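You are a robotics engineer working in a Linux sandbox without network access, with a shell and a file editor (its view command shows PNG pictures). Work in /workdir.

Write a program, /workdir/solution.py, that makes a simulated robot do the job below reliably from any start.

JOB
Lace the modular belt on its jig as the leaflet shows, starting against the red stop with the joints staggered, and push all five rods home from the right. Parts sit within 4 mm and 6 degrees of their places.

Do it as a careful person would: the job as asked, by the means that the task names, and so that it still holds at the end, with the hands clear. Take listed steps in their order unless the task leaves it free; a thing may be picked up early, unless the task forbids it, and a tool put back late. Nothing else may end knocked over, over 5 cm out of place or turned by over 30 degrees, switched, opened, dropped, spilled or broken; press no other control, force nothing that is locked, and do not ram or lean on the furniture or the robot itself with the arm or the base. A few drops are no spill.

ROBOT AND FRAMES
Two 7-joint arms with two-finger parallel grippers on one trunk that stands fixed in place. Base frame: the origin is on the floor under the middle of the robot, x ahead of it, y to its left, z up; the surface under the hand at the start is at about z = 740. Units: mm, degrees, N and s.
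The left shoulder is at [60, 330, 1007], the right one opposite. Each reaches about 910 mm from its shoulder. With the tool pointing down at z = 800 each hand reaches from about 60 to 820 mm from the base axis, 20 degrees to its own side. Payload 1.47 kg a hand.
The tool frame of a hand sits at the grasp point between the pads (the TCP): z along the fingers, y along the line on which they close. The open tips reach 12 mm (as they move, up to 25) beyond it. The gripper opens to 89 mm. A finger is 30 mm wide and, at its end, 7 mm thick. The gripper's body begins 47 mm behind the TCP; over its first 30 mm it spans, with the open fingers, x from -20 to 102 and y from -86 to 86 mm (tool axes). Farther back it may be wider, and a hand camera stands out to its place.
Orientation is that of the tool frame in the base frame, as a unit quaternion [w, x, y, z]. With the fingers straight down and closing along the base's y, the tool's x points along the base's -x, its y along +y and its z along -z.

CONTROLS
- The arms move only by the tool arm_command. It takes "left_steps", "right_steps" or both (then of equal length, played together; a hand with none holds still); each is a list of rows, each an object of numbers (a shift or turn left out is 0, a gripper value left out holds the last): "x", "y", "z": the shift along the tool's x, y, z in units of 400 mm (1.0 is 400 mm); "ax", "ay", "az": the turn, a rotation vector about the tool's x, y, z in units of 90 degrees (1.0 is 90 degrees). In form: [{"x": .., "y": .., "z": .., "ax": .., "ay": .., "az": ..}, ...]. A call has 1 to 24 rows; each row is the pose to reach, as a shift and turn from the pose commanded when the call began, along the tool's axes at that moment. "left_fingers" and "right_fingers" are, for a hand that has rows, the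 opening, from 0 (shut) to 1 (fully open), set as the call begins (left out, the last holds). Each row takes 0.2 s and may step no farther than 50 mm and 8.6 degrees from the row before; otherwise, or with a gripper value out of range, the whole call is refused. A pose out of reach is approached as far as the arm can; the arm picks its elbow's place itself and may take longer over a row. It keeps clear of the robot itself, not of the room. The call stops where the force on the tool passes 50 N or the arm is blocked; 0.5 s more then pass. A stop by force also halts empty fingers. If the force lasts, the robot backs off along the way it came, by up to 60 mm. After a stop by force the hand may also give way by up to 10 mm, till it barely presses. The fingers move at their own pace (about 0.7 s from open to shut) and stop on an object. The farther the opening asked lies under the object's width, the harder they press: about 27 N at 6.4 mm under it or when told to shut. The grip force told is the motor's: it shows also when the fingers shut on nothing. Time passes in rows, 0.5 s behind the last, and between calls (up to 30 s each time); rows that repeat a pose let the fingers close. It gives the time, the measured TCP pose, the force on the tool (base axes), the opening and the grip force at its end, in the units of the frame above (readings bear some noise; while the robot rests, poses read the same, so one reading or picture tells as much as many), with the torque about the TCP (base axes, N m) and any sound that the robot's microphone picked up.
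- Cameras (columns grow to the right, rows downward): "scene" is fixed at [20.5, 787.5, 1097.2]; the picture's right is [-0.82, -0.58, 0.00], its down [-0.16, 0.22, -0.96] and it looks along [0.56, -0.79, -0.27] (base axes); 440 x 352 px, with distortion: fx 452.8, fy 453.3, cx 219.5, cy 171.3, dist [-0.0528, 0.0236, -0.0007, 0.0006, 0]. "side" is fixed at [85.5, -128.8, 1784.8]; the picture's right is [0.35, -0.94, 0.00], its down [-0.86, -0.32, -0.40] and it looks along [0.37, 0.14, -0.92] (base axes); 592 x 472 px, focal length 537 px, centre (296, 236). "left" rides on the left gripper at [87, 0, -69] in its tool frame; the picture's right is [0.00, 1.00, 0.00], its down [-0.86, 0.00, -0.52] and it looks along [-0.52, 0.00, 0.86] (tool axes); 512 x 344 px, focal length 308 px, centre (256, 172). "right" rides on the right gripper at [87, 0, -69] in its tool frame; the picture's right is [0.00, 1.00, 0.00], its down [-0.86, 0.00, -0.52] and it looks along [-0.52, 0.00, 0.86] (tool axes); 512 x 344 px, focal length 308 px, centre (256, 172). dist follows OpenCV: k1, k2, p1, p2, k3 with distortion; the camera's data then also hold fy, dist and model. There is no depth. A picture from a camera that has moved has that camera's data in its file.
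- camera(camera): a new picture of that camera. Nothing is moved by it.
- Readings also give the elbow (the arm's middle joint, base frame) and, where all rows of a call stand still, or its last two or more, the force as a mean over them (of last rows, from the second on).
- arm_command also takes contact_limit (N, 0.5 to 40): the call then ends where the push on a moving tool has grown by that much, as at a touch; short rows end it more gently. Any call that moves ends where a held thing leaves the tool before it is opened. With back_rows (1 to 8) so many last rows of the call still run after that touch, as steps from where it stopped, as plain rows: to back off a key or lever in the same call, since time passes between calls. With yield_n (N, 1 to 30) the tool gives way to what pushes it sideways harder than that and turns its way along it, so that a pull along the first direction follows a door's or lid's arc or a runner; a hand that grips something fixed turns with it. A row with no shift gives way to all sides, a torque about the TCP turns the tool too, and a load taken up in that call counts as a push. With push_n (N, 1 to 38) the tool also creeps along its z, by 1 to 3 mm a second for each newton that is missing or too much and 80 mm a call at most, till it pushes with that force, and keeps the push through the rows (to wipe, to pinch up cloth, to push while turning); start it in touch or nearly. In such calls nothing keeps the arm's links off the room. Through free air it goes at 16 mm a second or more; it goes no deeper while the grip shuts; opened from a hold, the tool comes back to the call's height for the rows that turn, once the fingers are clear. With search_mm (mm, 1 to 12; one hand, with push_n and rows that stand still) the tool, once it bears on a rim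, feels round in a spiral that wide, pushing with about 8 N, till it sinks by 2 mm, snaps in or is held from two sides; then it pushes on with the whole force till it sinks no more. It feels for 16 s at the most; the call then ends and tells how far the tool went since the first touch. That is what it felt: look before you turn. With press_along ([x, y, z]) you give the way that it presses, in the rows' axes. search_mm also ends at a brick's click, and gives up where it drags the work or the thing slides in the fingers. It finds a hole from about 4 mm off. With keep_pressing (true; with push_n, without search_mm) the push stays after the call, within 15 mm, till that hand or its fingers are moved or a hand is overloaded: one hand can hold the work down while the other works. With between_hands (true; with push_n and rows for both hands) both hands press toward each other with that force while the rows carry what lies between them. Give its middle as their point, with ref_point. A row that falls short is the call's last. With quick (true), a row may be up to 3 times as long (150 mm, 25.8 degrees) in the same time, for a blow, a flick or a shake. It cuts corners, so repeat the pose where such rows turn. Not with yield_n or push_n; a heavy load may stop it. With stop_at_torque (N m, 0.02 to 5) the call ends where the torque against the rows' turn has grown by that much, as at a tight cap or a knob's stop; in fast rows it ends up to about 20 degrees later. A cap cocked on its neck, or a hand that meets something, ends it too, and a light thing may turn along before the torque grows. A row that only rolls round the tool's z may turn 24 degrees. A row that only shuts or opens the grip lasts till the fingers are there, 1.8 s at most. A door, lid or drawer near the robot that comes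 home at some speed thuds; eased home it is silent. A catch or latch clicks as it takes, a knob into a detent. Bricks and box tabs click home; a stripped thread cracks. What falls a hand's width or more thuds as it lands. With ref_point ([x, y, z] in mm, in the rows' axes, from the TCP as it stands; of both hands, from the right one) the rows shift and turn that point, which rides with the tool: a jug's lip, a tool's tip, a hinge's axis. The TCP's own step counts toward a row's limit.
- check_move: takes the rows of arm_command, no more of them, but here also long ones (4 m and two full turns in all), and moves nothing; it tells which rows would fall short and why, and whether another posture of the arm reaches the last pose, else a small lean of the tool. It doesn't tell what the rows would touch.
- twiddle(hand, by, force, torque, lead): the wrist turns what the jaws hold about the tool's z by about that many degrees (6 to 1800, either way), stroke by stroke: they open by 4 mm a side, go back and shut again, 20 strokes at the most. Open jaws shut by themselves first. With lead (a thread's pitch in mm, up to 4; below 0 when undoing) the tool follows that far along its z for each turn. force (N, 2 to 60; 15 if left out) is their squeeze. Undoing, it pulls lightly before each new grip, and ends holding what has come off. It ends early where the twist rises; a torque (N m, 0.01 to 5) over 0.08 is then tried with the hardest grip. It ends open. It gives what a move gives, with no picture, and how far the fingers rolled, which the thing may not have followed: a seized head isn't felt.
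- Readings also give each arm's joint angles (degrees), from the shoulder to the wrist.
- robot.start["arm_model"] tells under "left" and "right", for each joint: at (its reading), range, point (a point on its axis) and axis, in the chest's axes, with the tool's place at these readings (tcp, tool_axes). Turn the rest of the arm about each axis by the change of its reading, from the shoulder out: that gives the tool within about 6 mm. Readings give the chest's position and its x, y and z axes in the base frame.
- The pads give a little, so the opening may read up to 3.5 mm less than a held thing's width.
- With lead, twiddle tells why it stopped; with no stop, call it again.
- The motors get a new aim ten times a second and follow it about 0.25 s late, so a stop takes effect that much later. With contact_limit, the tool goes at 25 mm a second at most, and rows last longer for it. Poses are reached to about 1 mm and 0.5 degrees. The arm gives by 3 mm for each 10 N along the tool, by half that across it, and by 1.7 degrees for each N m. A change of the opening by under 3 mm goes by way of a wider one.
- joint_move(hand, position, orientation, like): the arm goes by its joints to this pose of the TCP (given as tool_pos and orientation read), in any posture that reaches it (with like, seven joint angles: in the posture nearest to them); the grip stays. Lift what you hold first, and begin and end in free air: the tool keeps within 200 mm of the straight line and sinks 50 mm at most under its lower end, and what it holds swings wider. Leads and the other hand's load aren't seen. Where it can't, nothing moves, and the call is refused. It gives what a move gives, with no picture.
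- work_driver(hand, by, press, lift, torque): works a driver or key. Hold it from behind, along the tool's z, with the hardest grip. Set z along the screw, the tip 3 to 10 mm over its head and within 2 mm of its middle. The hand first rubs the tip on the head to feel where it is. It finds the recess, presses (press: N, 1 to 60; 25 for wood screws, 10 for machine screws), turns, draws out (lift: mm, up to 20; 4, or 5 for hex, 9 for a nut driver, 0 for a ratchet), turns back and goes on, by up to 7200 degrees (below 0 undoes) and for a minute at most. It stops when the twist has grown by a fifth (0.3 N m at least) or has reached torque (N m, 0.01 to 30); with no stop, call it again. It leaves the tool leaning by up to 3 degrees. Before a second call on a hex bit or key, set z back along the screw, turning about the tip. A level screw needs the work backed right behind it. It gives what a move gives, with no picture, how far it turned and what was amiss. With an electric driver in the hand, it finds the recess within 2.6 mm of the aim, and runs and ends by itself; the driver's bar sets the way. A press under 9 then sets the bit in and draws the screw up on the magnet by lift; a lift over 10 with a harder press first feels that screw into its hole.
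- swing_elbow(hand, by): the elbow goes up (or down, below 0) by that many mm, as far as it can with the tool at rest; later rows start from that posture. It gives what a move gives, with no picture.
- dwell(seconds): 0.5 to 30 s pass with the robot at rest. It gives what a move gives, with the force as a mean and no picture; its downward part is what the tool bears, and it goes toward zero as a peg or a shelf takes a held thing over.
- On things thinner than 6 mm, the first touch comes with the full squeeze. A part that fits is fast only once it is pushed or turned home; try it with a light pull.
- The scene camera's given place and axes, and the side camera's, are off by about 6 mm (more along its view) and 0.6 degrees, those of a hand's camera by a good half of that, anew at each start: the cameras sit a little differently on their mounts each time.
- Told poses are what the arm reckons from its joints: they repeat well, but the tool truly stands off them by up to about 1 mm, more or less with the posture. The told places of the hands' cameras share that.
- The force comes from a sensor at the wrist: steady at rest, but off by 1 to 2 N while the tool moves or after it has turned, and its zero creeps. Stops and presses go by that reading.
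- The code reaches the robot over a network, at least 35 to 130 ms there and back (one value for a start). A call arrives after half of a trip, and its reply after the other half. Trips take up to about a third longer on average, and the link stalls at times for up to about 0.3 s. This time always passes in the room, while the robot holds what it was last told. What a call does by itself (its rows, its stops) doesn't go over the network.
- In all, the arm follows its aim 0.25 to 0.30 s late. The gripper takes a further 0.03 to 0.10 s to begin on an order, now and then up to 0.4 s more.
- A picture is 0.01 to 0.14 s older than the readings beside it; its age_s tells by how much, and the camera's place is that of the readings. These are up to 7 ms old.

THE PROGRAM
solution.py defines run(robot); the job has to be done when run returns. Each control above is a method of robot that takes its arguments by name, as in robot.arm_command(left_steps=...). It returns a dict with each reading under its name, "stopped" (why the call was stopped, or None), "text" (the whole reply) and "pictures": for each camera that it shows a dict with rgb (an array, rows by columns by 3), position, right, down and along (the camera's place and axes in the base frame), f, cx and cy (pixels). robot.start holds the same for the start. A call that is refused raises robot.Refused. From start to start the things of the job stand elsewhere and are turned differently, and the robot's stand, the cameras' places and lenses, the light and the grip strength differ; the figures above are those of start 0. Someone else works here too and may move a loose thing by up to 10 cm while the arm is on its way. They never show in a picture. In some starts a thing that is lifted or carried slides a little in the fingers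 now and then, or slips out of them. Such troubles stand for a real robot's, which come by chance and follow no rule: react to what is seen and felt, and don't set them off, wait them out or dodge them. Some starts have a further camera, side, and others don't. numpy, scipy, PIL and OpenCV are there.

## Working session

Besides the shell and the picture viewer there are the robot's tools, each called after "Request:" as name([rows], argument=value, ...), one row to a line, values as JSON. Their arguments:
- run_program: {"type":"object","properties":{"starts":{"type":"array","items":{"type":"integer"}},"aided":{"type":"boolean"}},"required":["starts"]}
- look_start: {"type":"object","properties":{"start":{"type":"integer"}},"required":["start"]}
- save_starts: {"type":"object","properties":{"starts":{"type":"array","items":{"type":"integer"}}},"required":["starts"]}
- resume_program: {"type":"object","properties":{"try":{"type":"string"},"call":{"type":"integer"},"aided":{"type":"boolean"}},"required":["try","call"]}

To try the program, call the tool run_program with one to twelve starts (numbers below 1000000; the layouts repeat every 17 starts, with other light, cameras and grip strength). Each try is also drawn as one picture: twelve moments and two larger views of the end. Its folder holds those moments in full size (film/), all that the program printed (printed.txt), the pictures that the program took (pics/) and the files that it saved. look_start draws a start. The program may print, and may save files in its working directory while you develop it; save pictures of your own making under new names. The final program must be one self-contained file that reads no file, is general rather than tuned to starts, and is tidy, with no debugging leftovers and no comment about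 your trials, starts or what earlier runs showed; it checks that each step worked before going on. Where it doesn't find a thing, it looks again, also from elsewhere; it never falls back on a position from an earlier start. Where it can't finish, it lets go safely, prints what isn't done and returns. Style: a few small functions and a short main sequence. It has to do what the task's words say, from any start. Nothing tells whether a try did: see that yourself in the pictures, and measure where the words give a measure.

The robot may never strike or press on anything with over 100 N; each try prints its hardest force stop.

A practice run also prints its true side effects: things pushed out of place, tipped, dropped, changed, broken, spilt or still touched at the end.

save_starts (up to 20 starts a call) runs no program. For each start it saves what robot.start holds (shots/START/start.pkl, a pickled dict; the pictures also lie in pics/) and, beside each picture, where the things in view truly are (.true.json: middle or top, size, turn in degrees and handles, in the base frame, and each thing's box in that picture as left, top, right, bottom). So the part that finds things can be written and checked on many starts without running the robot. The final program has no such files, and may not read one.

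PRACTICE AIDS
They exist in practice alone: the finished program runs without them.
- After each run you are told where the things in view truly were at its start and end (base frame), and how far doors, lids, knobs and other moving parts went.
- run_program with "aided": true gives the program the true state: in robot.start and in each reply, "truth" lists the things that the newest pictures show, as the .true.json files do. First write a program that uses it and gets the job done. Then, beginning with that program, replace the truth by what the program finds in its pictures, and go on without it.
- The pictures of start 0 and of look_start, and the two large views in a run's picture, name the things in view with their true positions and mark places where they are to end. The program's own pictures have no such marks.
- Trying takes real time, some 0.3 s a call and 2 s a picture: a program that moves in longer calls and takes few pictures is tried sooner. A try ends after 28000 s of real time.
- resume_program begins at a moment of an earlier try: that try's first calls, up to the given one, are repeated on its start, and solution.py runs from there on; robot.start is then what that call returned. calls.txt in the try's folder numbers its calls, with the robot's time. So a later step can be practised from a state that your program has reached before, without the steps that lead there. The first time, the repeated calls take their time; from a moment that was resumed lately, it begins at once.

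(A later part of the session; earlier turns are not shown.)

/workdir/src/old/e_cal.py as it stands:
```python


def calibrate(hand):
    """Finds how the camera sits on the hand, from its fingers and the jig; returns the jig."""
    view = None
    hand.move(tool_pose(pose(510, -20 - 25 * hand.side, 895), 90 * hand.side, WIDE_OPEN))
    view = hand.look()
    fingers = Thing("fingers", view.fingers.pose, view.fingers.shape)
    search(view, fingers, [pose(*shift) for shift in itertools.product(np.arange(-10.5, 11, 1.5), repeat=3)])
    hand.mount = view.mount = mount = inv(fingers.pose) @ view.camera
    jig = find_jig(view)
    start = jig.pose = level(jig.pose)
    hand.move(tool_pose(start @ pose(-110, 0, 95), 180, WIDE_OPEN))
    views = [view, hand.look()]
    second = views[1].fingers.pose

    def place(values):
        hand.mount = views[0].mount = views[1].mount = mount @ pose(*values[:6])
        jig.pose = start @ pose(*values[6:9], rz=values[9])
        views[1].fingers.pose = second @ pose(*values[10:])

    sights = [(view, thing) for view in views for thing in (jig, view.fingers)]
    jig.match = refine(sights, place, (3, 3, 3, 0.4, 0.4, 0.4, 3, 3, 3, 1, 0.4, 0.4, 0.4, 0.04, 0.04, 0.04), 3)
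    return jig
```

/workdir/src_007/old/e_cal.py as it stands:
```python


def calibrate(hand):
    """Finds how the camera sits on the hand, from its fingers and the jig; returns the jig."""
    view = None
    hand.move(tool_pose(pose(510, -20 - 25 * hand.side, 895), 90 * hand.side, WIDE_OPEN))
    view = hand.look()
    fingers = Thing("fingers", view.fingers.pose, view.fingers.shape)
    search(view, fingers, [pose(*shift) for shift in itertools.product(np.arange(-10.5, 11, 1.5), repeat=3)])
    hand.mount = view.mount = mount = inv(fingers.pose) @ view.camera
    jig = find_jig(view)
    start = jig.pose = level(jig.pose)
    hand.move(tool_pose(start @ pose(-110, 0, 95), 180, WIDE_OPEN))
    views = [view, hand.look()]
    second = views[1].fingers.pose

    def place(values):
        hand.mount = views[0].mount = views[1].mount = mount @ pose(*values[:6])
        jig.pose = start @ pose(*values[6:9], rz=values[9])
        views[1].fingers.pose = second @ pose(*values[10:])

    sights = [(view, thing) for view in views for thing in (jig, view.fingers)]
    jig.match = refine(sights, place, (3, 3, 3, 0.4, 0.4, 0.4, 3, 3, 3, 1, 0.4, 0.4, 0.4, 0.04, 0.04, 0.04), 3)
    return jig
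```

```bash
cd /workdir && cat src/e_cal.py src/f_job.py
```

```text
# ---------------------------------------------------------------- the bench

class Trouble(Exception):
    """The job cannot be carried on."""


def place_camera(views):
    """Finds roughly how the camera sits on the hand, by the dark fingers that all the views share."""
    view = copy.copy(views[0])
    view.image = np.max([each.image for each in views], 0)
    fingers = Thing("fingers", view.fingers.pose, view.fingers.shape)
    search(view, fingers, [view.mount @ pose(x, y, 2 * z) @ inv(view.mount)
                           for x, y, z in itertools.product(range(-9, 10), repeat=3)])
    return inv(fingers.pose) @ view.camera


def reconcile(hand, first, second, jig):
    """Adjusts the camera's mount and the jig's pose to two views; returns whether both then agree."""
    mount = place_camera([first, second])
    start = level(first.fingers.pose @ mount @ inv(first.camera) @ jig.pose)

    def place(values):
        first.mount = second.mount = mount @ pose(*values[:6])
        jig.pose = start @ pose(*values[6:9], rz=values[9])
        second.fingers.pose = hand.pose @ pose(*values[10:])

    sights = [(view, thing) for view in (first, second) for thing in (jig, view.fingers)]
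    refine(sights, place, (3, 3, 3, 0.4, 0.4, 0.4, 3, 3, 3, 1, 0.4, 0.4, 0.4, 0.04, 0.04, 0.04), 4)
    return all(refine([sight], lambda values: None, [0], 0) > 0.5 for sight in sights)


def calibrate(hand):
    """Looks about till the jig shows; finds where it stands and how the camera sits on the hand."""
    for x, y, z in ((-115, -40, 150), (-115, -40, 190), (-40, -40, 190), (-190, -40, 190), (-115, 80, 220)):
        hand.travel(tool_pose(pose(x, y * hand.side, z), 90 * hand.side, WIDE_OPEN), WIDE_OPEN)
        first = hand.look()
        jig = find_jig(first)
        if jig:
            hand.travel(tool_pose(level(jig.pose) @ pose(-110, 0, 95), 180, WIDE_OPEN))
            if reconcile(hand, first, hand.look(), jig):
                hand.mount, hand.base = first.mount, inv(jig.pose) @ hand.base
                return
    raise Trouble("the jig is nowhere to be seen")


class Bench:
    """The hands, and what is known of the things."""

    def __init__(self, robot):
        self.hands = {side: Hand(robot, side) for side in (LEFT, RIGHT)}
        self.jig = Thing("jig", pose())
        self.loose, self.belt, self.rods = [], [], []

    @property
    def built(self):
        return [self.jig, *self.belt, *self.rods]

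    def use(self, side):
        """The hand of that side, with the other one out of its way."""
        self.hands[-side].park()
        return self.hands[side]

    def look_at_jig(self, hand, *things):
        """A close view, set right by what it shows of the jig."""
        view, jig = hand.look(), Thing("jig", pose())
        if track(view, jig, (0.3, 0.3, 0.3, 0, 0, 0), 2, [*self.belt[-6:], *things], 0.5):
            hand.base = inv(jig.pose) @ hand.base
            view.fingers.pose = hand.pose
        return view

    def note(self, view, radius):
        """Takes note of the loose things in a view, and returns them."""
        found = find_rods(view)
        middle = view.on_plane(view.centre[None], -PLATE_HEIGHT)[0]
        found += [module for module in find_modules(view, -PLATE_HEIGHT, middle, radius, [self.jig])
                  if not overlap(module, self.jig)]
        if abs(middle[1]) < HALF_LANE + 30:
            found += [module for module in find_modules(view, 0, (-PLATE_LENGTH / 2, 0), 170, [self.jig])
                      if overlap(module, self.jig) and not any(overlap(module, laid) for laid in self.belt)]
        self.loose = found + [old for old in self.loose if not any(overlap(old, new) for new in found)]
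        return found


# ---------------------------------------------------------------- fetching things

MODULE_WIDTH, ROD_WIDTH = 2 * HALF_DEPTH, 2 * ROD_RADIUS
LOOKOUTS = [(-110, 140, 200), (-110, 290, 200), (-150, -25, 130), (10, 110, 160), (-230, 130, 160),
            (-20, 290, 160), (-230, 290, 160), (-110, 420, 200)]


def grasp(hand, thing, shift=0.0):
    """The tool's pose for lifting a thing: across a rod's shaft, or across a module's knuckles."""
    if thing.kind == "rod":
        tips = thing.pose @ pose(0, 68 + shift, -6)
        floor = 0 if abs(tips[1, 3]) < HALF_LANE else -PLATE_HEIGHT
        return tool_pose(at_height(tips, max(tips[2, 3], floor + 0.3)), -90, ROD_WIDTH)
    turn = 90 * hand.side + 180 * (abs(heading(thing.pose)) > 90)
    return tool_pose(thing.pose @ pose(0, shift, 2), turn, MODULE_WIDTH)


def width_of(thing):
    return ROD_WIDTH if thing.kind == "rod" else MODULE_WIDTH


def approach(bench, kind, goal):
    """Brings an open hand over the loose thing of this kind that is nearest to goal; returns both."""
    sides = (RIGHT, LEFT) if kind == "rod" else (LEFT, RIGHT)
    lookouts = itertools.product(LOOKOUTS, sides)
    for _ in range(3 * len(LOOKOUTS)):
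        known = [thing for thing in bench.loose if thing.kind == kind]
        if known:
            thing = min(known, key=lambda thing: norm(footprint(thing).mean(0) - goal[:3, 3]))
            bench.loose.remove(thing)
            hand = bench.use(RIGHT if kind == "rod" or thing.pose[1, 3] < -HALF_LANE else LEFT)
            aside = pose(15, -55) if kind == "rod" else pose(-12)
            hand.travel(pose(z=80) @ grasp(hand, thing) @ aside, width_of(thing) + 10)
            for seen in bench.note(hand.look(), 130):
                if seen.kind == kind and apart(seen.pose, thing.pose) < 20:
                    return hand, seen
        else:
            for (x, y, z), side in itertools.islice(lookouts, 1):
                hand = bench.use(side)
                hand.travel(tool_pose(pose(x, y * side, z), 90 * side, WIDE_OPEN), WIDE_OPEN)
                bench.note(hand.look(), 280)
    raise Trouble(f"no {kind} is to be seen")


def clearance(points, things):
    """About how far the points keep from the things."""
    return min((apply(inv(thing.pose), points) @ normals.T - offsets).max(1).min()
               for thing in things for normals, offsets in thing.shape.planes)


def pick(bench, hand, thing, shift):
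    """Grips a thing near that far from its middle, where the fingers have room; returns whether it holds."""
    opening = width_of(thing) + 10
    around = [other for other in bench.loose + bench.belt if 0 < apart(other.pose, thing.pose) < 170] + [bench.jig]
    points = finger_shape(opening).points[::2]

    def merit(option):
        return min(clearance(apply(grasp(hand, thing, option), points), around), 4) - 0.05 * abs(option - shift)

    shift = max(range(-12, 13, 3), key=merit)
    hand.travel(pose(z=32) @ grasp(hand, thing, shift), height=hand.pose[2, 3])
    views = [hand.view, hand.look()]
    seen = (fit_rod(views, thing) if thing.kind == "rod" else fit(views, thing, FLAT, 3, around)) > 0.55
    tool = grasp(hand, thing, shift)
    if seen and hand.feel(pose(z=23) @ tool, tool) < 4:
        hand.grip(0)
        if hand.holds(width_of(thing)):
            return True
        hand.grip(opening)
    hand.move(pose(z=50) @ hand.pose)
    return False


def draw_clear(bench, hand, module):
    """Draws a gripped module out from under the jig's overhanging edge."""
    def trouble(shift):
        moved = Thing(module.kind, shift @ module.pose)
        crowded = any(overlap(moved, other, 1) for other in bench.loose if other is not module)
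        return overlap(moved, bench.jig, 2.5), crowded, norm(shift[:3, 3])

    if module.pose[2, 3] < -PLATE_HEIGHT / 2 and overlap(module, bench.jig, 2.5):
        shift = min((pose(*spot, 1) for radius in range(3, 46, 3) for spot in arc(0, 0, radius, 0, 330, 12)), key=trouble)
        hand.feel(shift @ hand.pose)


def let_go(hand):
    """Sets down whatever the fingers hold, where they are, and lifts them clear."""
    if hand.opening > 2:
        hand.feel(at_height(hand.pose, tip_reach(hand.opening) - PLATE_HEIGHT + 1), force=3)
        hand.grip(min(hand.opening + 8, WIDE_OPEN))
    hand.move(at_height(hand.pose, CLEAR_HEIGHT))


def see_in_hand(bench, hand, thing):
    """Finds how a held thing lies in the fingers, should it have slid."""
    view = bench.look_at_jig(hand, thing)
    if fit([view], thing, (1, 1, 0.3, 0.2, 0.2, 0.5), 3, bench.built) < 0.8:
        slid = Thing(thing.kind, thing.pose)
        pivot = inv(thing.pose) @ hand.pose @ pose(z=tip_reach(hand.opening) - 5)
        search(view, slid, [pivot @ pose(x, 0, z, ry=tilt) @ inv(pivot)
                            for x in range(-20, 21, 2) for z in (-3, 0, 3) for tilt in range(-30, 31, 3)])
        if fit([view], slid, (1, 3, 2, 3, 4 * (thing.kind != "rod"), 1), 4, bench.built) > thing.match + 0.1:
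            thing.pose, thing.match = slid.pose, slid.match


def carry(bench, hand, thing, target, height, via=()):
    """Lifts a gripped thing and carries it to the target; returns whether it is still held."""
    hold = inv(hand.pose) @ thing.pose
    draw_clear(bench, hand, thing)
    lifted = hand.move(at_height(hand.pose, height), step=20) and hand.holds(width_of(thing))
    if lifted and hand.travel(target @ inv(hold), height=height, via=via) and hand.holds(width_of(thing)):
        thing.pose = hand.pose @ hold
        see_in_hand(bench, hand, thing)
        return True
    thing.pose = level(hand.pose @ hold)
    thing.pose = at_height(thing.pose, 0 if overlap(thing, bench.jig) else -PLATE_HEIGHT)
    hand.grip(0)
    let_go(hand)
    return False


# ---------------------------------------------------------------- laying modules

FIRST_ROW, BELT_SHIFT = 26.3, 0.8
KNUCKLE_OPENING = 17.0


def module_place(row, side):
    y = 3 * KNUCKLE_PITCH - 0.4 - half_length(ROWS[row][side == RIGHT])
    return pose(-FIRST_ROW - PITCH * row, side * y + BELT_SHIFT)


def knuckle_grasp(where):
    """The tool's pose for holding a module by one of its rear knuckles."""
    return tool_pose(where @ pose(-29, -KNUCKLE_PITCH / 4, 5.3), 180, KNUCKLE_WIDTH)


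def set_down(bench, hand, module):
    """Carries a module past the belt and sets it on the plate behind its place; returns whether that worked."""
    (x, y), (start_x, start_y) = module.place[:2, 3], module.pose[:2, 3]
    spot = pose(max(x - MODULE_WIDTH, 12 - PLATE_LENGTH), y - BELT_SHIFT - 2.5 * np.sign(y))
    beside = np.sign(start_y) * (HALF_LANE + 60)
    via = [(start_x, max(start_y, beside, key=abs)), (spot[0, 3], beside)] if start_x > spot[0, 3] + 15 else []
    if abs(heading(module.pose)) > 90:
        module.pose = module.pose @ pose(rz=180)
    if not carry(bench, hand, module, pose(z=17) @ spot, 45, via):
        return False
    shift = spot @ inv(level(module.pose))
    hand.feel(at_height(shift @ hand.pose, hand.pose[2, 3] - 3), pose(z=-1.5) @ shift @ hand.pose, force=3)
    hand.grip(MODULE_WIDTH + 8)
    hand.move(at_height(hand.pose, CLEAR_HEIGHT))
    module.pose = spot
    return True


def take_by_knuckle(bench, hand, module):
    """Grips the module on the plate by a rear knuckle; returns whether it holds."""
    hand.travel(pose(z=16) @ knuckle_grasp(module.pose), KNUCKLE_OPENING)
    for _ in range(3):
        if not track(bench.look_at_jig(hand, module), module, FLAT, 4, bench.built, 0.62):
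            break
        tool = knuckle_grasp(module.pose)
        if hand.feel(pose(z=11) @ tool, tool, step=4, force=4) < 2.5:
            hand.grip(0)
            if hand.holds(KNUCKLE_WIDTH):
                return True
            hand.grip(KNUCKLE_OPENING)
        hand.move(pose(z=16) @ tool)
    hand.move(at_height(hand.pose, CLEAR_HEIGHT))
    return False


def offset(module, x):
    """How far the point at x on a module's middle line is ahead of its place, and to the left of it."""
    return apply(inv(module.place) @ module.pose, (x, 0, THICKNESS / 2))[:2] - (x, 0)


def sideways_aims(module, neighbours):
    """The offsets at which a module has most play as its knuckles enter, and at which it is to stay."""
    ahead = [offset(other, -PITCH / 2)[1] for other in neighbours if other.place[0, 3] > module.place[0, 3]]
    beside = [offset(other, 0)[1] for other in neighbours if other.place[0, 3] == module.place[0, 3]]
    entry = (max(ahead) + min(ahead + beside)) / 2 if ahead else sum(beside)
    return entry, beside[0] if beside else 0.7 * entry


def slide_in(bench, hand, module):
    """Slides the held module along the plate into its place; returns whether it got there."""
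    neighbours = [other for other in bench.belt[-3:] if other.place[0, 3] - module.place[0, 3] < 1.5 * PITCH and
                  abs(other.place - module.place)[1, 3] < half_length(other.kind) + half_length(module.kind) + 2]
    height, hold = hand.pose[2, 3] + 0.6, inv(knuckle_grasp(pose()))
    # A right module passes a tooth of the jig with its outer side, then its neighbour with its inner one.
    run_up = [(-31, 1.5), (-26, -2), (-20, -2)] if module.place[1, 3] < 0 else [(-30, 0), (-20, 0)]

    def slide(spots):
        module.pose = hand.pose @ hold
        home = hand.pose[:2, 3] - offset(module, PITCH / 2)
        hand.feel(*[pose(*home + spot, height, rx=180) for spot in spots], step=4)
        module.pose = hand.pose @ hold

    slide(run_up)
    for attempt, dither in enumerate((0, 0, 0, 0.4, -0.4, 0, 0.8, -0.8, 0.3, -0.3, 0, 0)):
        view = bench.look_at_jig(hand, module)
        for thing in (*neighbours, module):
            track(view, thing, (2, 1, 0.5, 0.2, 0.2, 1), 2.5, [*bench.built, module])
        hold = inv(hand.pose) @ module.pose
        (x, y), (entry, stay) = offset(module, 0), sideways_aims(module, neighbours)
        if x > -1.4 - 0.1 * attempt and abs(y - stay) < 0.35 + 0.1 * attempt:
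            return True
        way = run_up + [(-17.5, entry + dither), (-11, entry + dither), (-6, stay), (0.3, stay)]
        slide([spot for spot in way if spot[0] > min(x - 6, -7)])
    return False


def lay_module(bench, row, side):
    kind, place = ROWS[row][side == RIGHT], module_place(row, side)
    for shift in (0, 0, 9, -9, 0, 6, -6, 0):
        hand, module = approach(bench, kind, place @ pose(-MODULE_WIDTH))
        module.place = place
        if pick(bench, hand, module, shift) and set_down(bench, hand, module) and take_by_knuckle(bench, hand, module):
            seated = slide_in(bench, hand, module)
            hand.grip(KNUCKLE_OPENING - 1)
            hand.move(pose(z=12) @ hand.pose, at_height(hand.pose, CLEAR_HEIGHT), step=20)
            if not seated:
                raise Trouble(f"the {kind} does not go into its place")
            bench.loose.remove(module)
            bench.belt.append(module)
            return
    raise Trouble(f"the {kind} could not be brought to the jig")


# ---------------------------------------------------------------- lacing

def rod_place(bench):
    """Where the rod belongs that joins the last two rows."""
    x = np.mean([apply(bench.belt[index].pose, (way * PITCH / 2, 0, 0))[0] for index, way in ((-1, 1), (-3, -1))])
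    return pose(x, BELT_SHIFT + 0.4 - 3 * KNUCKLE_PITCH, THICKNESS / 2)


def thread(bench, hand, rod):
    """Leads the held rod a third of its length into the knuckles; returns whether it went in."""
    low = footprint(rod)[:, 1].max() < -HALF_LANE and abs(heading(rod.pose)) < 30
    if not carry(bench, hand, rod, rod.place @ pose(0, -ROD_LENGTH - 8, 15), 45 if low else CLEAR_HEIGHT):
        return False
    hold = inv(hand.pose) @ rod.pose
    depth = -inv(hold)[1, 3] - 30
    for x, z in ((0, 0), (0, 2), (0, -2), (2, 0), (-2, 0)):
        before, inside = (rod.place @ pose(x, y, z) @ inv(hold) for y in (-ROD_LENGTH - 6, depth))
        if hand.feel(before, inside, force=8) < 8:
            hand.grip(ROD_WIDTH + 12)
            rod.pose = hand.pose @ hold
            return True
    hand.move(before, pose(y=-25) @ before)
    let_go(hand)
    return False


def push_home(bench, hand, rod):
    """Pushes the rod's head with the shut fingers till it stops; returns whether it is seen to be home."""
    def behind_head(y):
        return tool_pose(rod.place @ pose(0, y - ROD_HEAD - 16, -5), -90, 0)

    out = (rod.pose - rod.place)[1, 3]
    hand.move(behind_head(out - 10))
    hand.grip(0)
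    for force in (6, 12, 20):
        hand.feel(behind_head(-4), behind_head(force), force=force)
        if (hand.pose - behind_head(0))[1, 3] > -1.5:
            break
    hand.move(pose(y=-5) @ hand.pose, at_height(pose(y=-5) @ hand.pose, CLEAR_HEIGHT))
    rod.pose = rod.place
    view = bench.look_at_jig(hand, rod)
    for module in bench.belt[-4:]:
        track(view, module, (2, 1, 0.3, 0, 0, 1), 2.5, bench.built)
    return head_is_home(view, rod)


def head_is_home(view, rod):
    head, beyond = view.project(apply(rod.place, [(0, 1 - ROD_HEAD, 5), (0, -2.5 - ROD_HEAD, 5)]))
    across = np.outer(np.arange(-5, 6), (1, 0))
    seen = orange(view.colours(np.array([head + across, beyond + across]))).any(1)
    return seen[0] and not seen[1]


def lace(bench):
    place = rod_place(bench)
    for shift in (0, 0, 9, -9, 0, 6, -6, 0):
        hand, rod = approach(bench, "rod", place)
        rod.place = place
        if pick(bench, hand, rod, shift) and thread(bench, hand, rod):
            if not push_home(bench, hand, rod):
                raise Trouble("the rod does not go home")
            bench.loose.remove(rod)
            bench.rods.append(rod)
            return
    raise Trouble("no rod could be threaded")


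def run(robot):
    bench = Bench(robot)
    try:
        for side in (RIGHT, LEFT):
            calibrate(bench.use(side))
        for row in range(len(ROWS)):
            for side in (LEFT, RIGHT):
                lay_module(bench, row, side)
            if row > 0:
                lace(bench)
    except (Trouble, robot.Refused) as trouble:
        print(f"Not done: {trouble}; {len(bench.belt)} of 12 modules are laid, {len(bench.rods)} of 5 rods are home.")
    for hand in bench.hands.values():
        hand.park()
```

```bash
cd /workdir/src && ls; cat build.sh && wc -l * && cat a_geo.py b_vis.py
```

```text
a_geo.py
b_vis.py
build.sh
c_find.py
d_hand.py
dev.py
drop.py
e_cal.py
f_job.py
old
x1.py
x2.py
#!/bin/sh
cd /workdir/src; cat a_geo.py b_vis.py c_find.py d_hand.py e_cal.py f_job.py $@ > ../solution.py; python3 -m py_compile ../solution.py; rm -rf ../__pycache__; wc -l ../solution.py
    176 a_geo.py
    175 b_vis.py
      2 build.sh
    153 c_find.py
    109 d_hand.py
     48 dev.py
     47 drop.py
     83 e_cal.py
    313 f_job.py
      0 old
     37 x1.py
     27 x2.py
   1170 totalwc: old: Is a directory
```

```bash
cd /workdir/src && cat dev.py drop.py; cd ../w; ls; cat core.py d1.py r1.py ev.sh st.py
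```

```text
import pickle, time, traceback, sys
np.set_printoptions(precision=2, suppress=True, linewidth=200)
DEV = []
TRACE = globals().get('TRACE') or open('trace.txt', 'w')
def say(*a):
    print(*[round(float(x), 2) if isinstance(x, float) else x for x in a], file=TRACE, flush=True)
def show(t):
    return f'{t.kind} {coordinates(t.pose)} m{t.match:.2f}'
class Spy:
    def __init__(s, robot):
        s.r = robot; s.start = robot.start; s.Refused = robot.Refused; s.n = 0
    def __getattr__(s, k):
        def f(**a):
            r = getattr(s.r, k)(**a); s.n += 1
            DEV.append((k, a, r))
            g = sys._getframe(1)
            while g.f_code.co_name in ('command', '_command', 'move', '<genexpr>', 'feel', 'travel', 'grip', 'look', 'look_at_jig', 'w', 'slide'): g = g.f_back
            if k != 'camera':
                h = a.get('hand') or ('left' if 'left_steps' in a else 'right')
                extra = [l[:110] for l in r['text'].split('\n') if not l.startswith(('left', 'right', 'chest', 'time'))]
                say(f'  #{s.n}', g.f_code.co_name, r.get('time'), h[0], r.get(h + '_tool_pos'), 'F', r.get(h + '_force'), 'o', r.get(h + '_opening'), *extra)
            else:
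                say(f'  #{s.n}', g.f_code.co_name, 'camera', a['camera'])
            return r
        return f
def wrap(name, after):
    f = globals()[name]
    def w(*a, **k):
        r = f(*a, **k); after(r, *a); return r
    globals()[name] = w
wrap('track', lambda r, v, t, *a: say('    track', show(t), r))
wrap('calibrate', lambda r, h: say('CAL', h.name, coordinates(inv(h.base)), coordinates(inv(CAMERA_MOUNT) @ h.mount)))
wrap('approach', lambda r, *a: say('APPROACH', r[0].name, show(r[1])))
wrap('find_modules', lambda r, *a: say('    found', [f'{t.kind} {t.pose[:3, 3].round()} {t.match:.2f}' for t in r]))
wrap('find_rods', lambda r, *a: r and say('    rods', [show(t) for t in r]))
wrap('sideways_aims', lambda r, m, n: say('  AIMS at', offset(m, 0), 'front', offset(m, 19), 'aims', np.array(r), [offset(o, -19) for o in n]))
for _n in ('see_in_hand', 'pick', 'carry', 'set_down', 'take_by_knuckle', 'slide_in', 'thread', 'push_home'):
    wrap(_n, lambda r, b, h, t, *a, _n=_n: say(_n.upper(), r, show(t)))
_run = run
def run(robot):
    t0 = time.time()
    try:
        _run(Spy(robot))
    finally:
        say('real', time.time() - t0, time.ctime(t0))
        if not globals().get('REPLAY'): pickle.dump((robot.start, DEV), open('log.pkl', 'wb'))


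# development only: lets go of the carried thing at a random row
import random
DROP = dict(p=0.75, left=None, seen=set(), pics=True, kinds=None)
_carry0 = carry
_cmd0 = Hand.command
def _command(self, rows, **options):
    if DROP['left'] is None or 'contact_limit' in options:
        return _cmd0(self, rows, **options)
    if len(rows) <= 6 and not DROP.get('lifted'):
        DROP['lifted'] = True
        if DROP['left'] > 0.15: return _cmd0(self, rows, **options)
        f = 0.5 + DROP['left'] * 3
    else:
        f = max(DROP['left'] - 0.15, 0) / 0.85
    DROP['left'] = None
    x = f * (len(rows) - 2); k = int(x)
    path = [self.aim] + rows
    last = path[k] @ pose(*coordinates(inv(path[k]) @ path[k + 1]) * (x - k))
    _cmd0(self, rows[:k] + [last], **options)
    _cmd0(self, (rows[k:k + 2] + [rows[min(k + 1, len(rows) - 1)]]), **self.fingers(self.opening + 14))
    _cmd0(self, [self.aim] * 2, **self.fingers(0))
    say('DROPPED at', (self.base @ last)[:3, 3], 'fraction', f)
    return False
Hand.command = _command
def carry(bench, hand, thing, *a):
    key = tuple(thing.place[:3, 3].round())
    if key not in DROP['seen'] and random.random() < DROP['p']:
        DROP.update(left=random.random(), lifted=False)
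    DROP['seen'].add(key)
    before = DEV[-1][2]['truth']
    r = _carry0(bench, hand, thing, *a)
    DROP['left'] = None
    if not r:
        for t in DEV[-1][2]['truth']:
            if t not in before:
                where = apply(hand.base, t['centre'])
                say('LANDED', t['name'], where, 'yaw', t['yaw'], 'tilt', t['tilt'], t['foot_top_z'])
                if DROP['pics'] and (t['tilt'] > 3 or t['foot_top_z'][0] not in (740, 770)) and 'module' in t['name'] and t['name'].startswith(thing.kind):
                    s = hand.side; n = len(DEV)
                    for p, turn in ((pose(-110, 140 * s, 200), 90 * s), (pose(where[0], where[1] + 12 * s, 70), 90 * s), (pose(where[0] - 12, where[1], 70), 180)):
                        hand.travel(tool_pose(p, turn, 62), 62); v = hand.look()
                        DATA.append(dict(n=len(DEV), case=n, truth=t, where=where, tool=v.fingers.pose, mount=v.mount, opening=hand.opening, pic=DEV[-1][2]['pictures'][hand.name], built=[(b.kind, b.pose) for b in bench.built]))
                    pickle.dump(DATA, open('data.pkl', 'wb'))
    return r
DATA = []
ba.py
c1.py
c2.py
c3.py
cal.pkl
calx.py
core.py
crop.py
d1.py
ev.sh
fing.py
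g.json
geo.py
lay.png
leaf.png
lib0.py
lm.py
m.png
mon.py
ov.py
ov.txt
ov2.py
pm.py
r1.py
rodv.pkl
rp.py
side0.png
side1.png
side2.png
sl.py
st.py
t1.py
t10.py
t2.py
t3.py
t4.py
t5.py
t6.py
t7.py
t8.py
t9.py
tr.py
trace.txt
vis0.py
z.png
exec(''.join(open(f'/workdir/src/{n}.py').read() for n in ('a_geo','b_vis','c_find','d_hand','e_cal','f_job')))
import pickle,glob,json,time
np.set_printoptions(precision=2,suppress=True,linewidth=160)
def log(n): return pickle.load(open(glob.glob(f'/workdir/runs/{n}_*')[0]+'/log.pkl','rb'))
def draw(view,things,S=1,label=''):
    im=cv2.resize(view.image[...,::-1],None,fx=S,fy=S,interpolation=cv2.INTER_CUBIC).clip(0,255).astype(np.uint8)
    for t in things:
        p,_=visible_edges(view,t,things)
        for q in ((view.project(apply(t.pose,p))+.5)*S).astype(int): im[q[1],q[0]]=(255,0,255)
        q=(view.project(t.pose[:3,3])*S).astype(int);cv2.putText(im,f'{t.match:.2f}',tuple(map(int,q)),0,.5,(0,160,0),1)
    cv2.putText(im,label,(5,18),0,0.6,(0,0,255),1)
    return im
def sheet(ims,cols,name='m.png'):
    ims=list(ims)
    while len(ims)%cols: ims.append(ims[0]*0)
    cv2.imwrite('/workdir/w/'+name,np.vstack([np.hstack(ims[i:i+cols]) for i in range(0,len(ims),cols)]))
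def truth(i): return json.load(open(f'/workdir/shots/{i%17}/pics/000_left.true.json'))['things']
def compare(found,i):
    out=[]
    for m in found:
        t=min(truth(i),key=lambda t:norm(np.array(t['centre'][:2])-m.pose[:2,3]));d=m.pose[:2,3]-t['centre'][:2];a=(heading(m.pose)-t['yaw'])%180-90
        ok=t['name'].startswith(m.kind) and norm(d)<6 and abs(a)<3
        out.append(f"{''.join(w[0] for w in m.kind.split())}{m.match:.2f}"+('' if ok else f'!BAD{m.pose[:2,3].round()}'))
    return ' '.join(out)
def fingercal(v):
    ghost=Thing('fingers',v.fingers.pose,v.fingers.shape)
    search(v,ghost,[pose(*p) for p in itertools.product(np.arange(-9,10,1.5),repeat=3)])
    m=v.mount=inv(ghost.pose)@v.fingers.pose@v.mount
    def place(x): v.mount=m@pose(*x)
    v.fingers.match=refine([(v,v.fingers)],place,(3,3,3,.2,.2,.2),2)
    return coordinates(v.mount@inv(CAMERA_MOUNT))
from core import *
def cases(pat='008'):
    out=[]
    for f in sorted(glob.glob(f'/workdir/runs/{pat}*/data.pkl')):
        D=pickle.load(open(f,'rb'))
        for i in range(0,len(D),3):
            out.append(dict(D[i],name=f.split('/')[-2][-2:]+f"#{D[i]['case']}",kind=D[i]['truth']['name'][:-7],views=[View(d['pic'],d['tool'],d['opening'],d['mount']) for d in D[i:i+3]],built=[Thing(k,p) for k,p in D[i]['built']]))
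    return out
if __name__=='__main__':
    ims=[]
    for c in cases():
        for v in c['views']:
            p=v.project(c['where']);s=norm(c['where']-v.camera[:3,3])/308*1.25
            im=cv2.warpAffine(v.image[...,::-1].astype(np.uint8),np.array([[s,0,100-s*p[0]],[0,s,100-s*p[1]]]),(200,200),flags=cv2.INTER_CUBIC)
            cv2.putText(im,c['name']+f" {c['truth']['tilt']}",(2,12),0,.4,(0,0,255));ims.append(im)
    sheet(ims,6)
from core import *
import re
def views_of(run,nums):
    d=glob.glob(f'/workdir/runs/{run}')[0];st,L=pickle.load(open(d+'/log.pkl','rb'));cal={}
    for l in open(d+'/trace.txt'):
        if l.startswith('CAL'):
            a,b=[np.array(x.split(),float) for x in re.findall(r'\[(.*?)\]',l)];cal[l.split()[1]]=inv(pose(*a)),CAMERA_MOUNT@pose(*b)
    out=[]
    for n in nums:
        k,a,r=L[n-1];h=a['camera'];i=n-2
        while L[i][0]=='camera' or not(h+'_steps' in L[i][1] or L[i][1].get('hand')==h): i-=1
        q=L[i][2];w,x,y,z=q[h+'_orientation']
        v=View(r['pictures'][h],cal[h][0]@pose(*q[h+'_tool_pos'],*Rotation.from_quat([x,y,z,w]).as_rotvec(degrees=True)),q[h+'_opening'],cal[h][1])
        v.truth=[dict(t,where=apply(cal[h][0],t['centre'])-[0,0,1.2]) for t in r.get('truth',[])];v.name=f'{run[-2:]}#{n}';out.append(v)
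    return out
if __name__=='__main__':
    V=[]
    for s,n in ((21,(197,309)),(22,(197,297,325)),(24,(158,248,343,403)),(32,(150,377,381)),(33,(155,222)),(17,(161,))): V+=views_of(f'008_start{s}',n)
    pickle.dump(V,open('rodv.pkl','wb'))
    sheet([draw(v,[],.8,v.name) for v in V],4)
#!/bin/sh
cd /workdir/runs
for d in $1*; do echo "== $d: $(cat $d/printed.txt | head -3)"; grep -E "^(PICK|CARRY|TAKE_BY_KNUCKLE|SLIDE_IN|THREAD|PUSH_HOME) False|left the tool|passed its limit|blocked|short of|reach|sound|thud" $d/trace.txt | sed 's/stops so far.*at [0-9]* N stopped/ stopped/; s/; the commanded.*//' | cut -c1-170; done
import sys,glob,re,numpy as np
np.set_printoptions(precision=1,suppress=True,linewidth=200)
num=lambda s: np.array(re.search(r'\[(.*?)\]',s).group(1).split(),float)
for d in sorted(glob.glob(f'/workdir/runs/{sys.argv[1]}*')):
    L=open(d+'/trace.txt').read().split('\n');out=[];n=0;aims=0;A=[];th=0;TH=[];ph=0;PH=[]
    for l in L:
        m=re.match(r'  #(\d+) (\w+)',l)
        if m:
            n=int(m.group(1))
            if m.group(2)=='thread' and 'stopped' in l: th+=1
            if m.group(2)=='push_home' and 'stopped' in l: ph+=1
        if l.startswith('  AIMS'): aims+=1
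        if l.startswith('SLIDE_IN'): A.append(aims);aims=0
        if l.startswith('THREAD'): TH.append(th);th=0
        if l.startswith('PUSH_HOME'): PH.append(ph);ph=0
        if l.startswith('SEE_IN_HAND'):
            c=num(l);mt=float(l.split(' m')[-1])
            if abs(c[3:]).max()>2.5 or mt<0.7 or (('rod' in l) and abs(c[1]+221.8)>3): out.append(f'   #{n} {l[17:]}')
    print(d.split('/')[-1],'looks',A,'threadstops',TH,'pushstops',PH);print('\n'.join(out))
```

```bash
cd /workdir/src && cat a_geo.py b_vis.py; rm -rf old x1.py x2.py; nproc
```

```text
"""Laces a modular belt on its jig, row by row and rod by rod, in the order of the leaflet.

All things are found by fitting the edges of their known shapes to the hand cameras' pictures.
Poses are 4 x 4 matrices in the jig's frame; lengths are in mm, angles in degrees, forces in N.
"""
import contextlib
import copy
import functools
import itertools

import cv2
import numpy as np
from numpy.linalg import inv, norm
from scipy.signal import fftconvolve
from scipy.spatial.transform import Rotation

# The leaflet's rows from the red stop on, each as (left module, right module).
ROWS = [("long belt", "short belt"), ("short flight", "long flight"), ("long belt", "short belt"),
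        ("short belt", "long belt"), ("long flight", "short flight"), ("short belt", "long belt")]

TABLE_Z = 740.0
PITCH, KNUCKLE_PITCH, KNUCKLE_WIDTH = 38.0, 24.0, 11.2
THICKNESS, HALF_BODY, HALF_DEPTH, FLIGHT_TOP = 14.0, 11.4, 26.0, 39.0
ROD_LENGTH, ROD_HEAD, ROD_RADIUS, RACK_HEIGHT = 143.0, 7.1, 3.0, 17.0
PLATE_HEIGHT, PLATE_LENGTH, HALF_LANE, TOOTH_DEPTH, FIRST_TOOTH = 30.0, 272.0, 73.3, 8.8, 27.2


# ---------------------------------------------------------------- poses and shapes

def pose(x=0.0, y=0.0, z=0.0, rx=0.0, ry=0.0, rz=0.0):
    matrix = np.eye(4)
    matrix[:3, :3] = Rotation.from_rotvec([rx, ry, rz], degrees=True).as_matrix()
    matrix[:3, 3] = x, y, z
    return matrix


def coordinates(matrix):
    """The inverse of pose(): shift and rotation vector."""
    return np.r_[matrix[:3, 3], Rotation.from_matrix(matrix[:3, :3]).as_rotvec(degrees=True)]


def apply(matrix, points):
    return np.asarray(points, float) @ matrix[:3, :3].T + matrix[:3, 3]


def heading(matrix):
    """The turn about the vertical, taken from the y axis: 0 where that points to the robot's left."""
    return np.degrees(np.arctan2(-matrix[0, 1], matrix[1, 1]))


def level(matrix):
    return pose(*matrix[:3, 3], rz=heading(matrix))


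def forward(matrix):
    """The pose, or the one half a turn from it, whichever heads less than 90 degrees off."""
    return matrix @ pose(rz=180 * (abs(heading(matrix)) > 90))


def at_height(matrix, z):
    return pose(z=z - matrix[2, 3]) @ matrix


def apart(a, b):
    return norm((a - b)[:3, 3])


def unit(vectors):
    return vectors / np.maximum(norm(vectors, axis=-1, keepdims=True), 1e-9)


def prism(outline, ys):
    """A convex solid along y, as its two end faces; the outline is in x and z."""
    return np.array([[(x, y, z) for x, z in outline] for y in ys], float)


def box(xs, ys, zs):
    return prism([(xs[0], zs[0]), (xs[1], zs[0]), (xs[1], zs[1]), (xs[0], zs[1])], ys)


def arc(x, z, radius, start, end, count):
    return [(x + radius * np.cos(a), z + radius * np.sin(a)) for a in np.radians(np.linspace(start, end, count))]


def cone(ys, radii):
    return np.concatenate([prism(arc(0, 0, r, 0, 345, 24), [y]) for y, r in zip(ys, radii)])


def face_planes(solid):
    """Outward normals and offsets of a solid's sides, then of its two ends."""
    first, second = solid
    normals = unit(np.vstack([np.cross(np.roll(first, -1, 0) - first, second - first), [[0, 1, 0]] * 2]))
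    points = np.vstack([first, first[0], second[0]])
    normals *= np.sign(((points - solid.mean((0, 1))) * normals).sum(1))[:, None]
    return normals, (normals * points).sum(1)


class Shape:
    """A union of convex solids, with points along their edges and the faces that meet there."""

    def __init__(self, solids, spacing=1.5):
        self.solids = solids
        self.planes = [face_planes(solid) for solid in solids]
        samples = []
        for (first, second), (normals, _) in zip(solids, self.planes):
            for i in range(len(first)):
                for a, b, other in ((first[i - 1], first[i], -2), (second[i - 1], second[i], -1),
                                    (first[i], second[i], i)):
                    count = max(1, int(norm(b - a) / spacing))
                    samples += [(a + (b - a) * (k + 0.5) / count, unit(b - a), normals[:-2][i - 1], normals[other])
                                for k in range(count)]
        self.points, self.tangents, self.normals_a, self.normals_b = np.array(samples).transpose(1, 0, 2)


def half_length(kind):
    return (2 if "long" in kind else 1) * KNUCKLE_PITCH - 0.4


def knuckle_places(kind):
    """Where along a module its front knuckles are; the rear ones are at the opposite places."""
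    return np.arange(KNUCKLE_WIDTH / 2 - half_length(kind), half_length(kind), KNUCKLE_PITCH)


def module_shape(kind):
    """Origin in the middle of the underside, y along the hinges."""
    half, radius = half_length(kind), THICKNESS / 2
    outline = [(HALF_BODY, 0)] + arc(PITCH / 2, radius, radius, -90, 90, 11) + [(HALF_BODY, THICKNESS)]
    solids = [box((-HALF_BODY, HALF_BODY), (-half, half), (0, THICKNESS))]
    for y in knuckle_places(kind):
        knuckle = prism(outline, (y - KNUCKLE_WIDTH / 2, y + KNUCKLE_WIDTH / 2))
        solids += [knuckle, knuckle * [-1, -1, 1]]
    if "flight" in kind:
        solids.append(box((-1.9, 1.9), (1 - half, half - 1), (THICKNESS, FLIGHT_TOP - 0.3)))
    return Shape(solids)


def rod_shape():
    """Origin under the head, y toward the tip."""
    return Shape([cone((-ROD_HEAD, 0), (5, 5)), cone((0, ROD_LENGTH - 5), (ROD_RADIUS, ROD_RADIUS)),
                  cone((ROD_LENGTH - 5, ROD_LENGTH), (ROD_RADIUS, 0.9))], 1.0)


def jig_shape():
    """Origin on the plate at the red stop, in the middle of the lane; the rows follow along -x."""
    right, left = -HALF_LANE - TOOTH_DEPTH, HALF_LANE + 12
    teeth = [box((-x - 8, -x + 8), (right, -HALF_LANE), (0, 5.1)) for x in FIRST_TOOTH + PITCH * np.arange(len(ROWS))]
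    return Shape([box((-PLATE_LENGTH, 10.3), (right + 0.3, left), (-9.5, 0)),
                  box((0, 10.3), (right, HALF_LANE), (0, 11.8)),
                  box((-PLATE_LENGTH, 10.3), (HALF_LANE, left), (0, 11.9))] + teeth, 2.0)


def tip_reach(opening):
    """How far the finger tips reach beyond the TCP."""
    return np.sqrt(55.0 ** 2 - (opening / 2 - 8.9) ** 2) - 29.4


def finger_shape(opening):
    """Plates, pads, backs and links of both fingers in the tool's frame."""
    def slab(half, short, ys):
        end = tip_reach(opening) - short
        corners = arc(half - 4, end - 4, 4, 0, 90, 5) + arc(4 - half, end - 4, 4, 90, 180, 5)
        return prism([(half, end - 45)] + corners + [(-half, end - 45)], opening / 2 + np.array(ys))

    solids = [slab(16.1, 0, (2.2, 7)), slab(14.9, 1.2, (0.2, 2.2)), slab(8, 9.2, (7, 14)), slab(16, 38, (0, 26))]
    return Shape(solids + [solid * [1, -1, 1] for solid in solids], 1.0)


SHAPES = {kind: module_shape(kind) for row in ROWS for kind in row}
SHAPES.update(rod=rod_shape(), jig=jig_shape())


class Thing:
    def __init__(self, kind, where, shape=None):
        self.kind, self.pose, self.shape = kind, where, shape or SHAPES[kind]
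        self.match = 0.0  # the share of its edges that the pictures confirmed
        self.place = None  # the pose in which it is to end


# ---------------------------------------------------------------- fitting shapes to pictures

CAMERA_MOUNT = pose(87, 0, -68.6, ry=-31.14) @ pose(rz=90)


class View:
    """A picture with the poses of its camera and of the fingers that show in it."""

    def __init__(self, picture, tool, opening, mount):
        self.fingers = Thing("fingers", tool, finger_shape(opening))
        self.mount = mount
        self.focal, self.centre = picture["f"], np.array([picture["cx"], picture["cy"]]) - 0.5
        self.image = cv2.GaussianBlur(np.asarray(picture["rgb"], np.float32), (0, 0), 0.7)

    @property
    def camera(self):
        return self.fingers.pose @ self.mount

    def project(self, points):
        local = apply(inv(self.camera), points)
        return self.centre + self.focal * local[..., :2] / np.maximum(local[..., 2:], 1)

    def rays(self, pixels):
        return unit(np.c_[(pixels - self.centre) / self.focal, np.ones(len(pixels))] @ self.camera[:3, :3].T)

    def on_plane(self, pixels, z):
        eye, rays = self.camera[:3, 3], self.rays(pixels)
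        return eye + rays * (z - eye[2]) / np.minimum(rays[:, 2:], -0.05)

    def inside(self, pixels):
        return ((pixels > 4) & (pixels < np.array(self.image.shape[1::-1]) - 5)).all(-1)

    def shows(self, points):
        """Whether all the points are in the picture and not behind the fingers."""
        pixels = self.project(points)
        return self.inside(pixels).all() and self.cast(pixels, [self.fingers])[0].min() > 1e3

    def colours(self, pixels):
        return cv2.remap(self.image, pixels.astype(np.float32), None, cv2.INTER_CUBIC, borderMode=cv2.BORDER_REPLICATE)

    def cast(self, pixels, things):
        """Distance and surface normal of what each pixel's ray meets first."""
        rays, depth, normal = self.rays(pixels), np.full(len(pixels), 1e4), np.zeros((len(pixels), 3))
        for thing in things:
            eye, local = apply(inv(thing.pose), self.camera[:3, 3]), rays @ thing.pose[:3, :3]
            for solid, (normals, offsets) in zip(thing.shape.solids, thing.shape.planes):
                corners = solid.reshape(-1, 3)
                middle = corners.mean(0)
                aside = norm(middle - eye) ** 2 - (local @ (middle - eye)) ** 2
                near = np.flatnonzero(aside < ((corners - middle) ** 2).sum(1).max())
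                slope = local[near] @ normals.T + 1e-12
                steps = (offsets - normals @ eye) / slope
                entries = np.where(slope < 0, steps, -np.inf)
                entry = entries.max(1)
                hit = (entry > 0) & (entry < np.minimum(np.where(slope > 0, steps, np.inf).min(1), depth[near]))
                depth[near[hit]] = entry[hit]
                normal[near[hit]] = normals[entries.argmax(1)[hit]] @ thing.pose[:3, :3].T
        return depth, normal


def visible_edges(view, thing, others=()):
    """Those edge points of a thing that should show, and the direction across each in the picture."""
    shape = thing.shape
    to_eye = apply(inv(thing.pose), view.camera[:3, 3]) - shape.points
    facing_a, facing_b = (unit(to_eye) * shape.normals_a).sum(1), (unit(to_eye) * shape.normals_b).sum(1)
    crease = (np.minimum(facing_a, facing_b) > 0.08) & ((shape.normals_a * shape.normals_b).sum(1) < 0.5)
    pixels = view.project(apply(thing.pose, shape.points))
    chosen = ((facing_a * facing_b < 0) | crease) & view.inside(pixels)
    points, pixels, distance = shape.points[chosen], pixels[chosen], norm(to_eye[chosen], axis=1)
    along = view.project(apply(thing.pose, points + 0.1 * shape.tangents[chosen])) - pixels
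    across = unit(along[:, ::-1] * [1, -1])
    scene = {thing, view.fingers, *others}
    depth, normal = view.cast(np.vstack([pixels, pixels + across, pixels - across]), scene)
    depth, normal = depth.reshape(3, -1), normal.reshape(3, -1, 3)
    smooth = ((normal[1] * normal[2]).sum(1) > 0.9) & (abs(depth[1] - depth[2]) < 4)
    shown = (depth[0] > distance - 0.5) & (depth.min(0) > distance - 8) & ~smooth
    if thing.kind == "fingers":
        shown &= (depth.max(0) > 1e3) & (points[:, 2] > shape.points[:, 2].max() - 25)
    return points[shown], across[shown]


def find_edges(view, pixels, across, reach):
    """The clearest step in colour within reach of each pixel, and how far to trust it."""
    steps = np.arange(-reach - 1, reach + 1.1, 0.5)
    profile = view.colours(pixels[:, None] + across[:, None] * steps[:, None])
    slope = norm(profile[:, 2:] - profile[:, :-2], axis=2)
    before, here, after, steps = slope[:, :-2], slope[:, 1:-1], slope[:, 2:], steps[2:-2]
    merit = (here > before) * (here >= after) * here * np.exp(-0.5 * (steps / (0.6 * reach)) ** 2)
    best = np.arange(len(pixels)), merit.argmax(1)
    fine = (after - before)[best] / np.maximum((2 * here - before - after)[best], 1e-6)
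    found = pixels + across * (steps[best[1]] + 0.25 * np.clip(fine, -1, 1))[:, None]
    return found, np.clip((here[best] - 2.5) / 6, 0, 1) * (merit[best] > 0)


def refine(sights, place, spread, slack, others=()):
    """Finds the values for which place(values) lays the things' edges on those in the views.

    sights are pairs of a view and a thing; spread is how far from zero each value may be expected,
    and slack how many mm the edges may be off. Returns the share of the edges that are confirmed.
    """
    spread = np.array(spread, float)
    values, share = np.zeros(len(spread)), 0.0

    def misses(scaled, edges):
        place(scaled * spread)
        return np.concatenate([((view.project(apply(thing.pose, points)) - found) * across).sum(1)
                               for view, thing, points, across, found in edges])

    place(values)
    for narrowing in (1, 0.75, 0.5, 0.3, 0):
        edges, trust, reaches = [], [], []
        for view, thing in sights:
            points, across = visible_edges(view, thing, others)
            if len(points) >= 20:
                places = apply(thing.pose, points)
                reach = max(2, round(narrowing * slack * view.focal / norm(places - view.camera[:3, 3], axis=1).mean()))
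                found, clarity = find_edges(view, view.project(places), across, reach)
                edges.append((view, thing, points, across, found))
                trust, reaches = np.r_[trust, clarity], np.r_[reaches, [reach] * len(points)]
        if not edges:
            return 0.0
        miss = misses(values, edges)
        slopes = np.stack([misses(values + nudge, edges) - miss for nudge in 1e-3 * np.eye(len(values))], 1) * 1e3
        step = np.zeros(len(values))
        for scale in (0.5, 0.35, 0.25, 0.2, 0.2):
            weighted = slopes.T * (0.5 * trust / (1 + ((miss + slopes @ step) / (scale * reaches)) ** 2))
            step = -np.linalg.solve(weighted @ slopes + np.eye(len(values)), weighted @ miss + values)
        values = values + step
        share = np.mean((abs(misses(values, edges)) < 0.8) & (trust > 0.2))
    return share


def fit(views, thing, spread, slack, others=()):
    """Moves a thing to where the views show it; spread is for its shifts and turns in its own axes."""
    start = thing.pose

    def place(values):
        thing.pose = start @ pose(*values)

    thing.match = refine([(view, thing) for view in views], place, spread, slack, others)
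    return thing.match


def track(view, thing, spread, slack, others=(), least=0.55):
    """Like fit(), but leaves the thing where it was unless the view confirms it; returns whether it did."""
    before = thing.pose
    if fit([view], thing, spread, slack, others) < least:
        thing.pose = before
    return thing.match >= least


def search(view, thing, moves, others=()):
    """Moves a thing by that one of the given moves which lays its edges best on the picture's."""
    points, across = visible_edges(view, thing, others)
    if len(points) < 20:
        return
    field, wanted = edge_field(view.image, 1.5), (across @ [1, -1j]) ** 2

    def score(move):
        pixels = view.project(apply(thing.pose @ move, points))
        inside = view.inside(pixels)
        column, row = np.rint(pixels[inside]).astype(int).T
        return (field[row, column] * wanted[inside]).real.sum()

    thing.pose = thing.pose @ max(moves, key=score)


def edge_field(image, blur):
    """Edge directions as complex numbers of twice their angle, near 1 in size on clear edges."""
    gradient = (cv2.Sobel(image, cv2.CV_32F, 1, 0) + 1j * cv2.Sobel(image, cv2.CV_32F, 0, 1)) / 8
    energy = (abs(gradient) ** 2).sum(2)
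    field = (gradient ** 2).sum(2) / (energy + 0.5 * cv2.GaussianBlur(energy, (0, 0), 3) + 30)
    return cv2.GaussianBlur(field.real, (0, 0), blur) + 1j * cv2.GaussianBlur(field.imag, (0, 0), blur)
2
```

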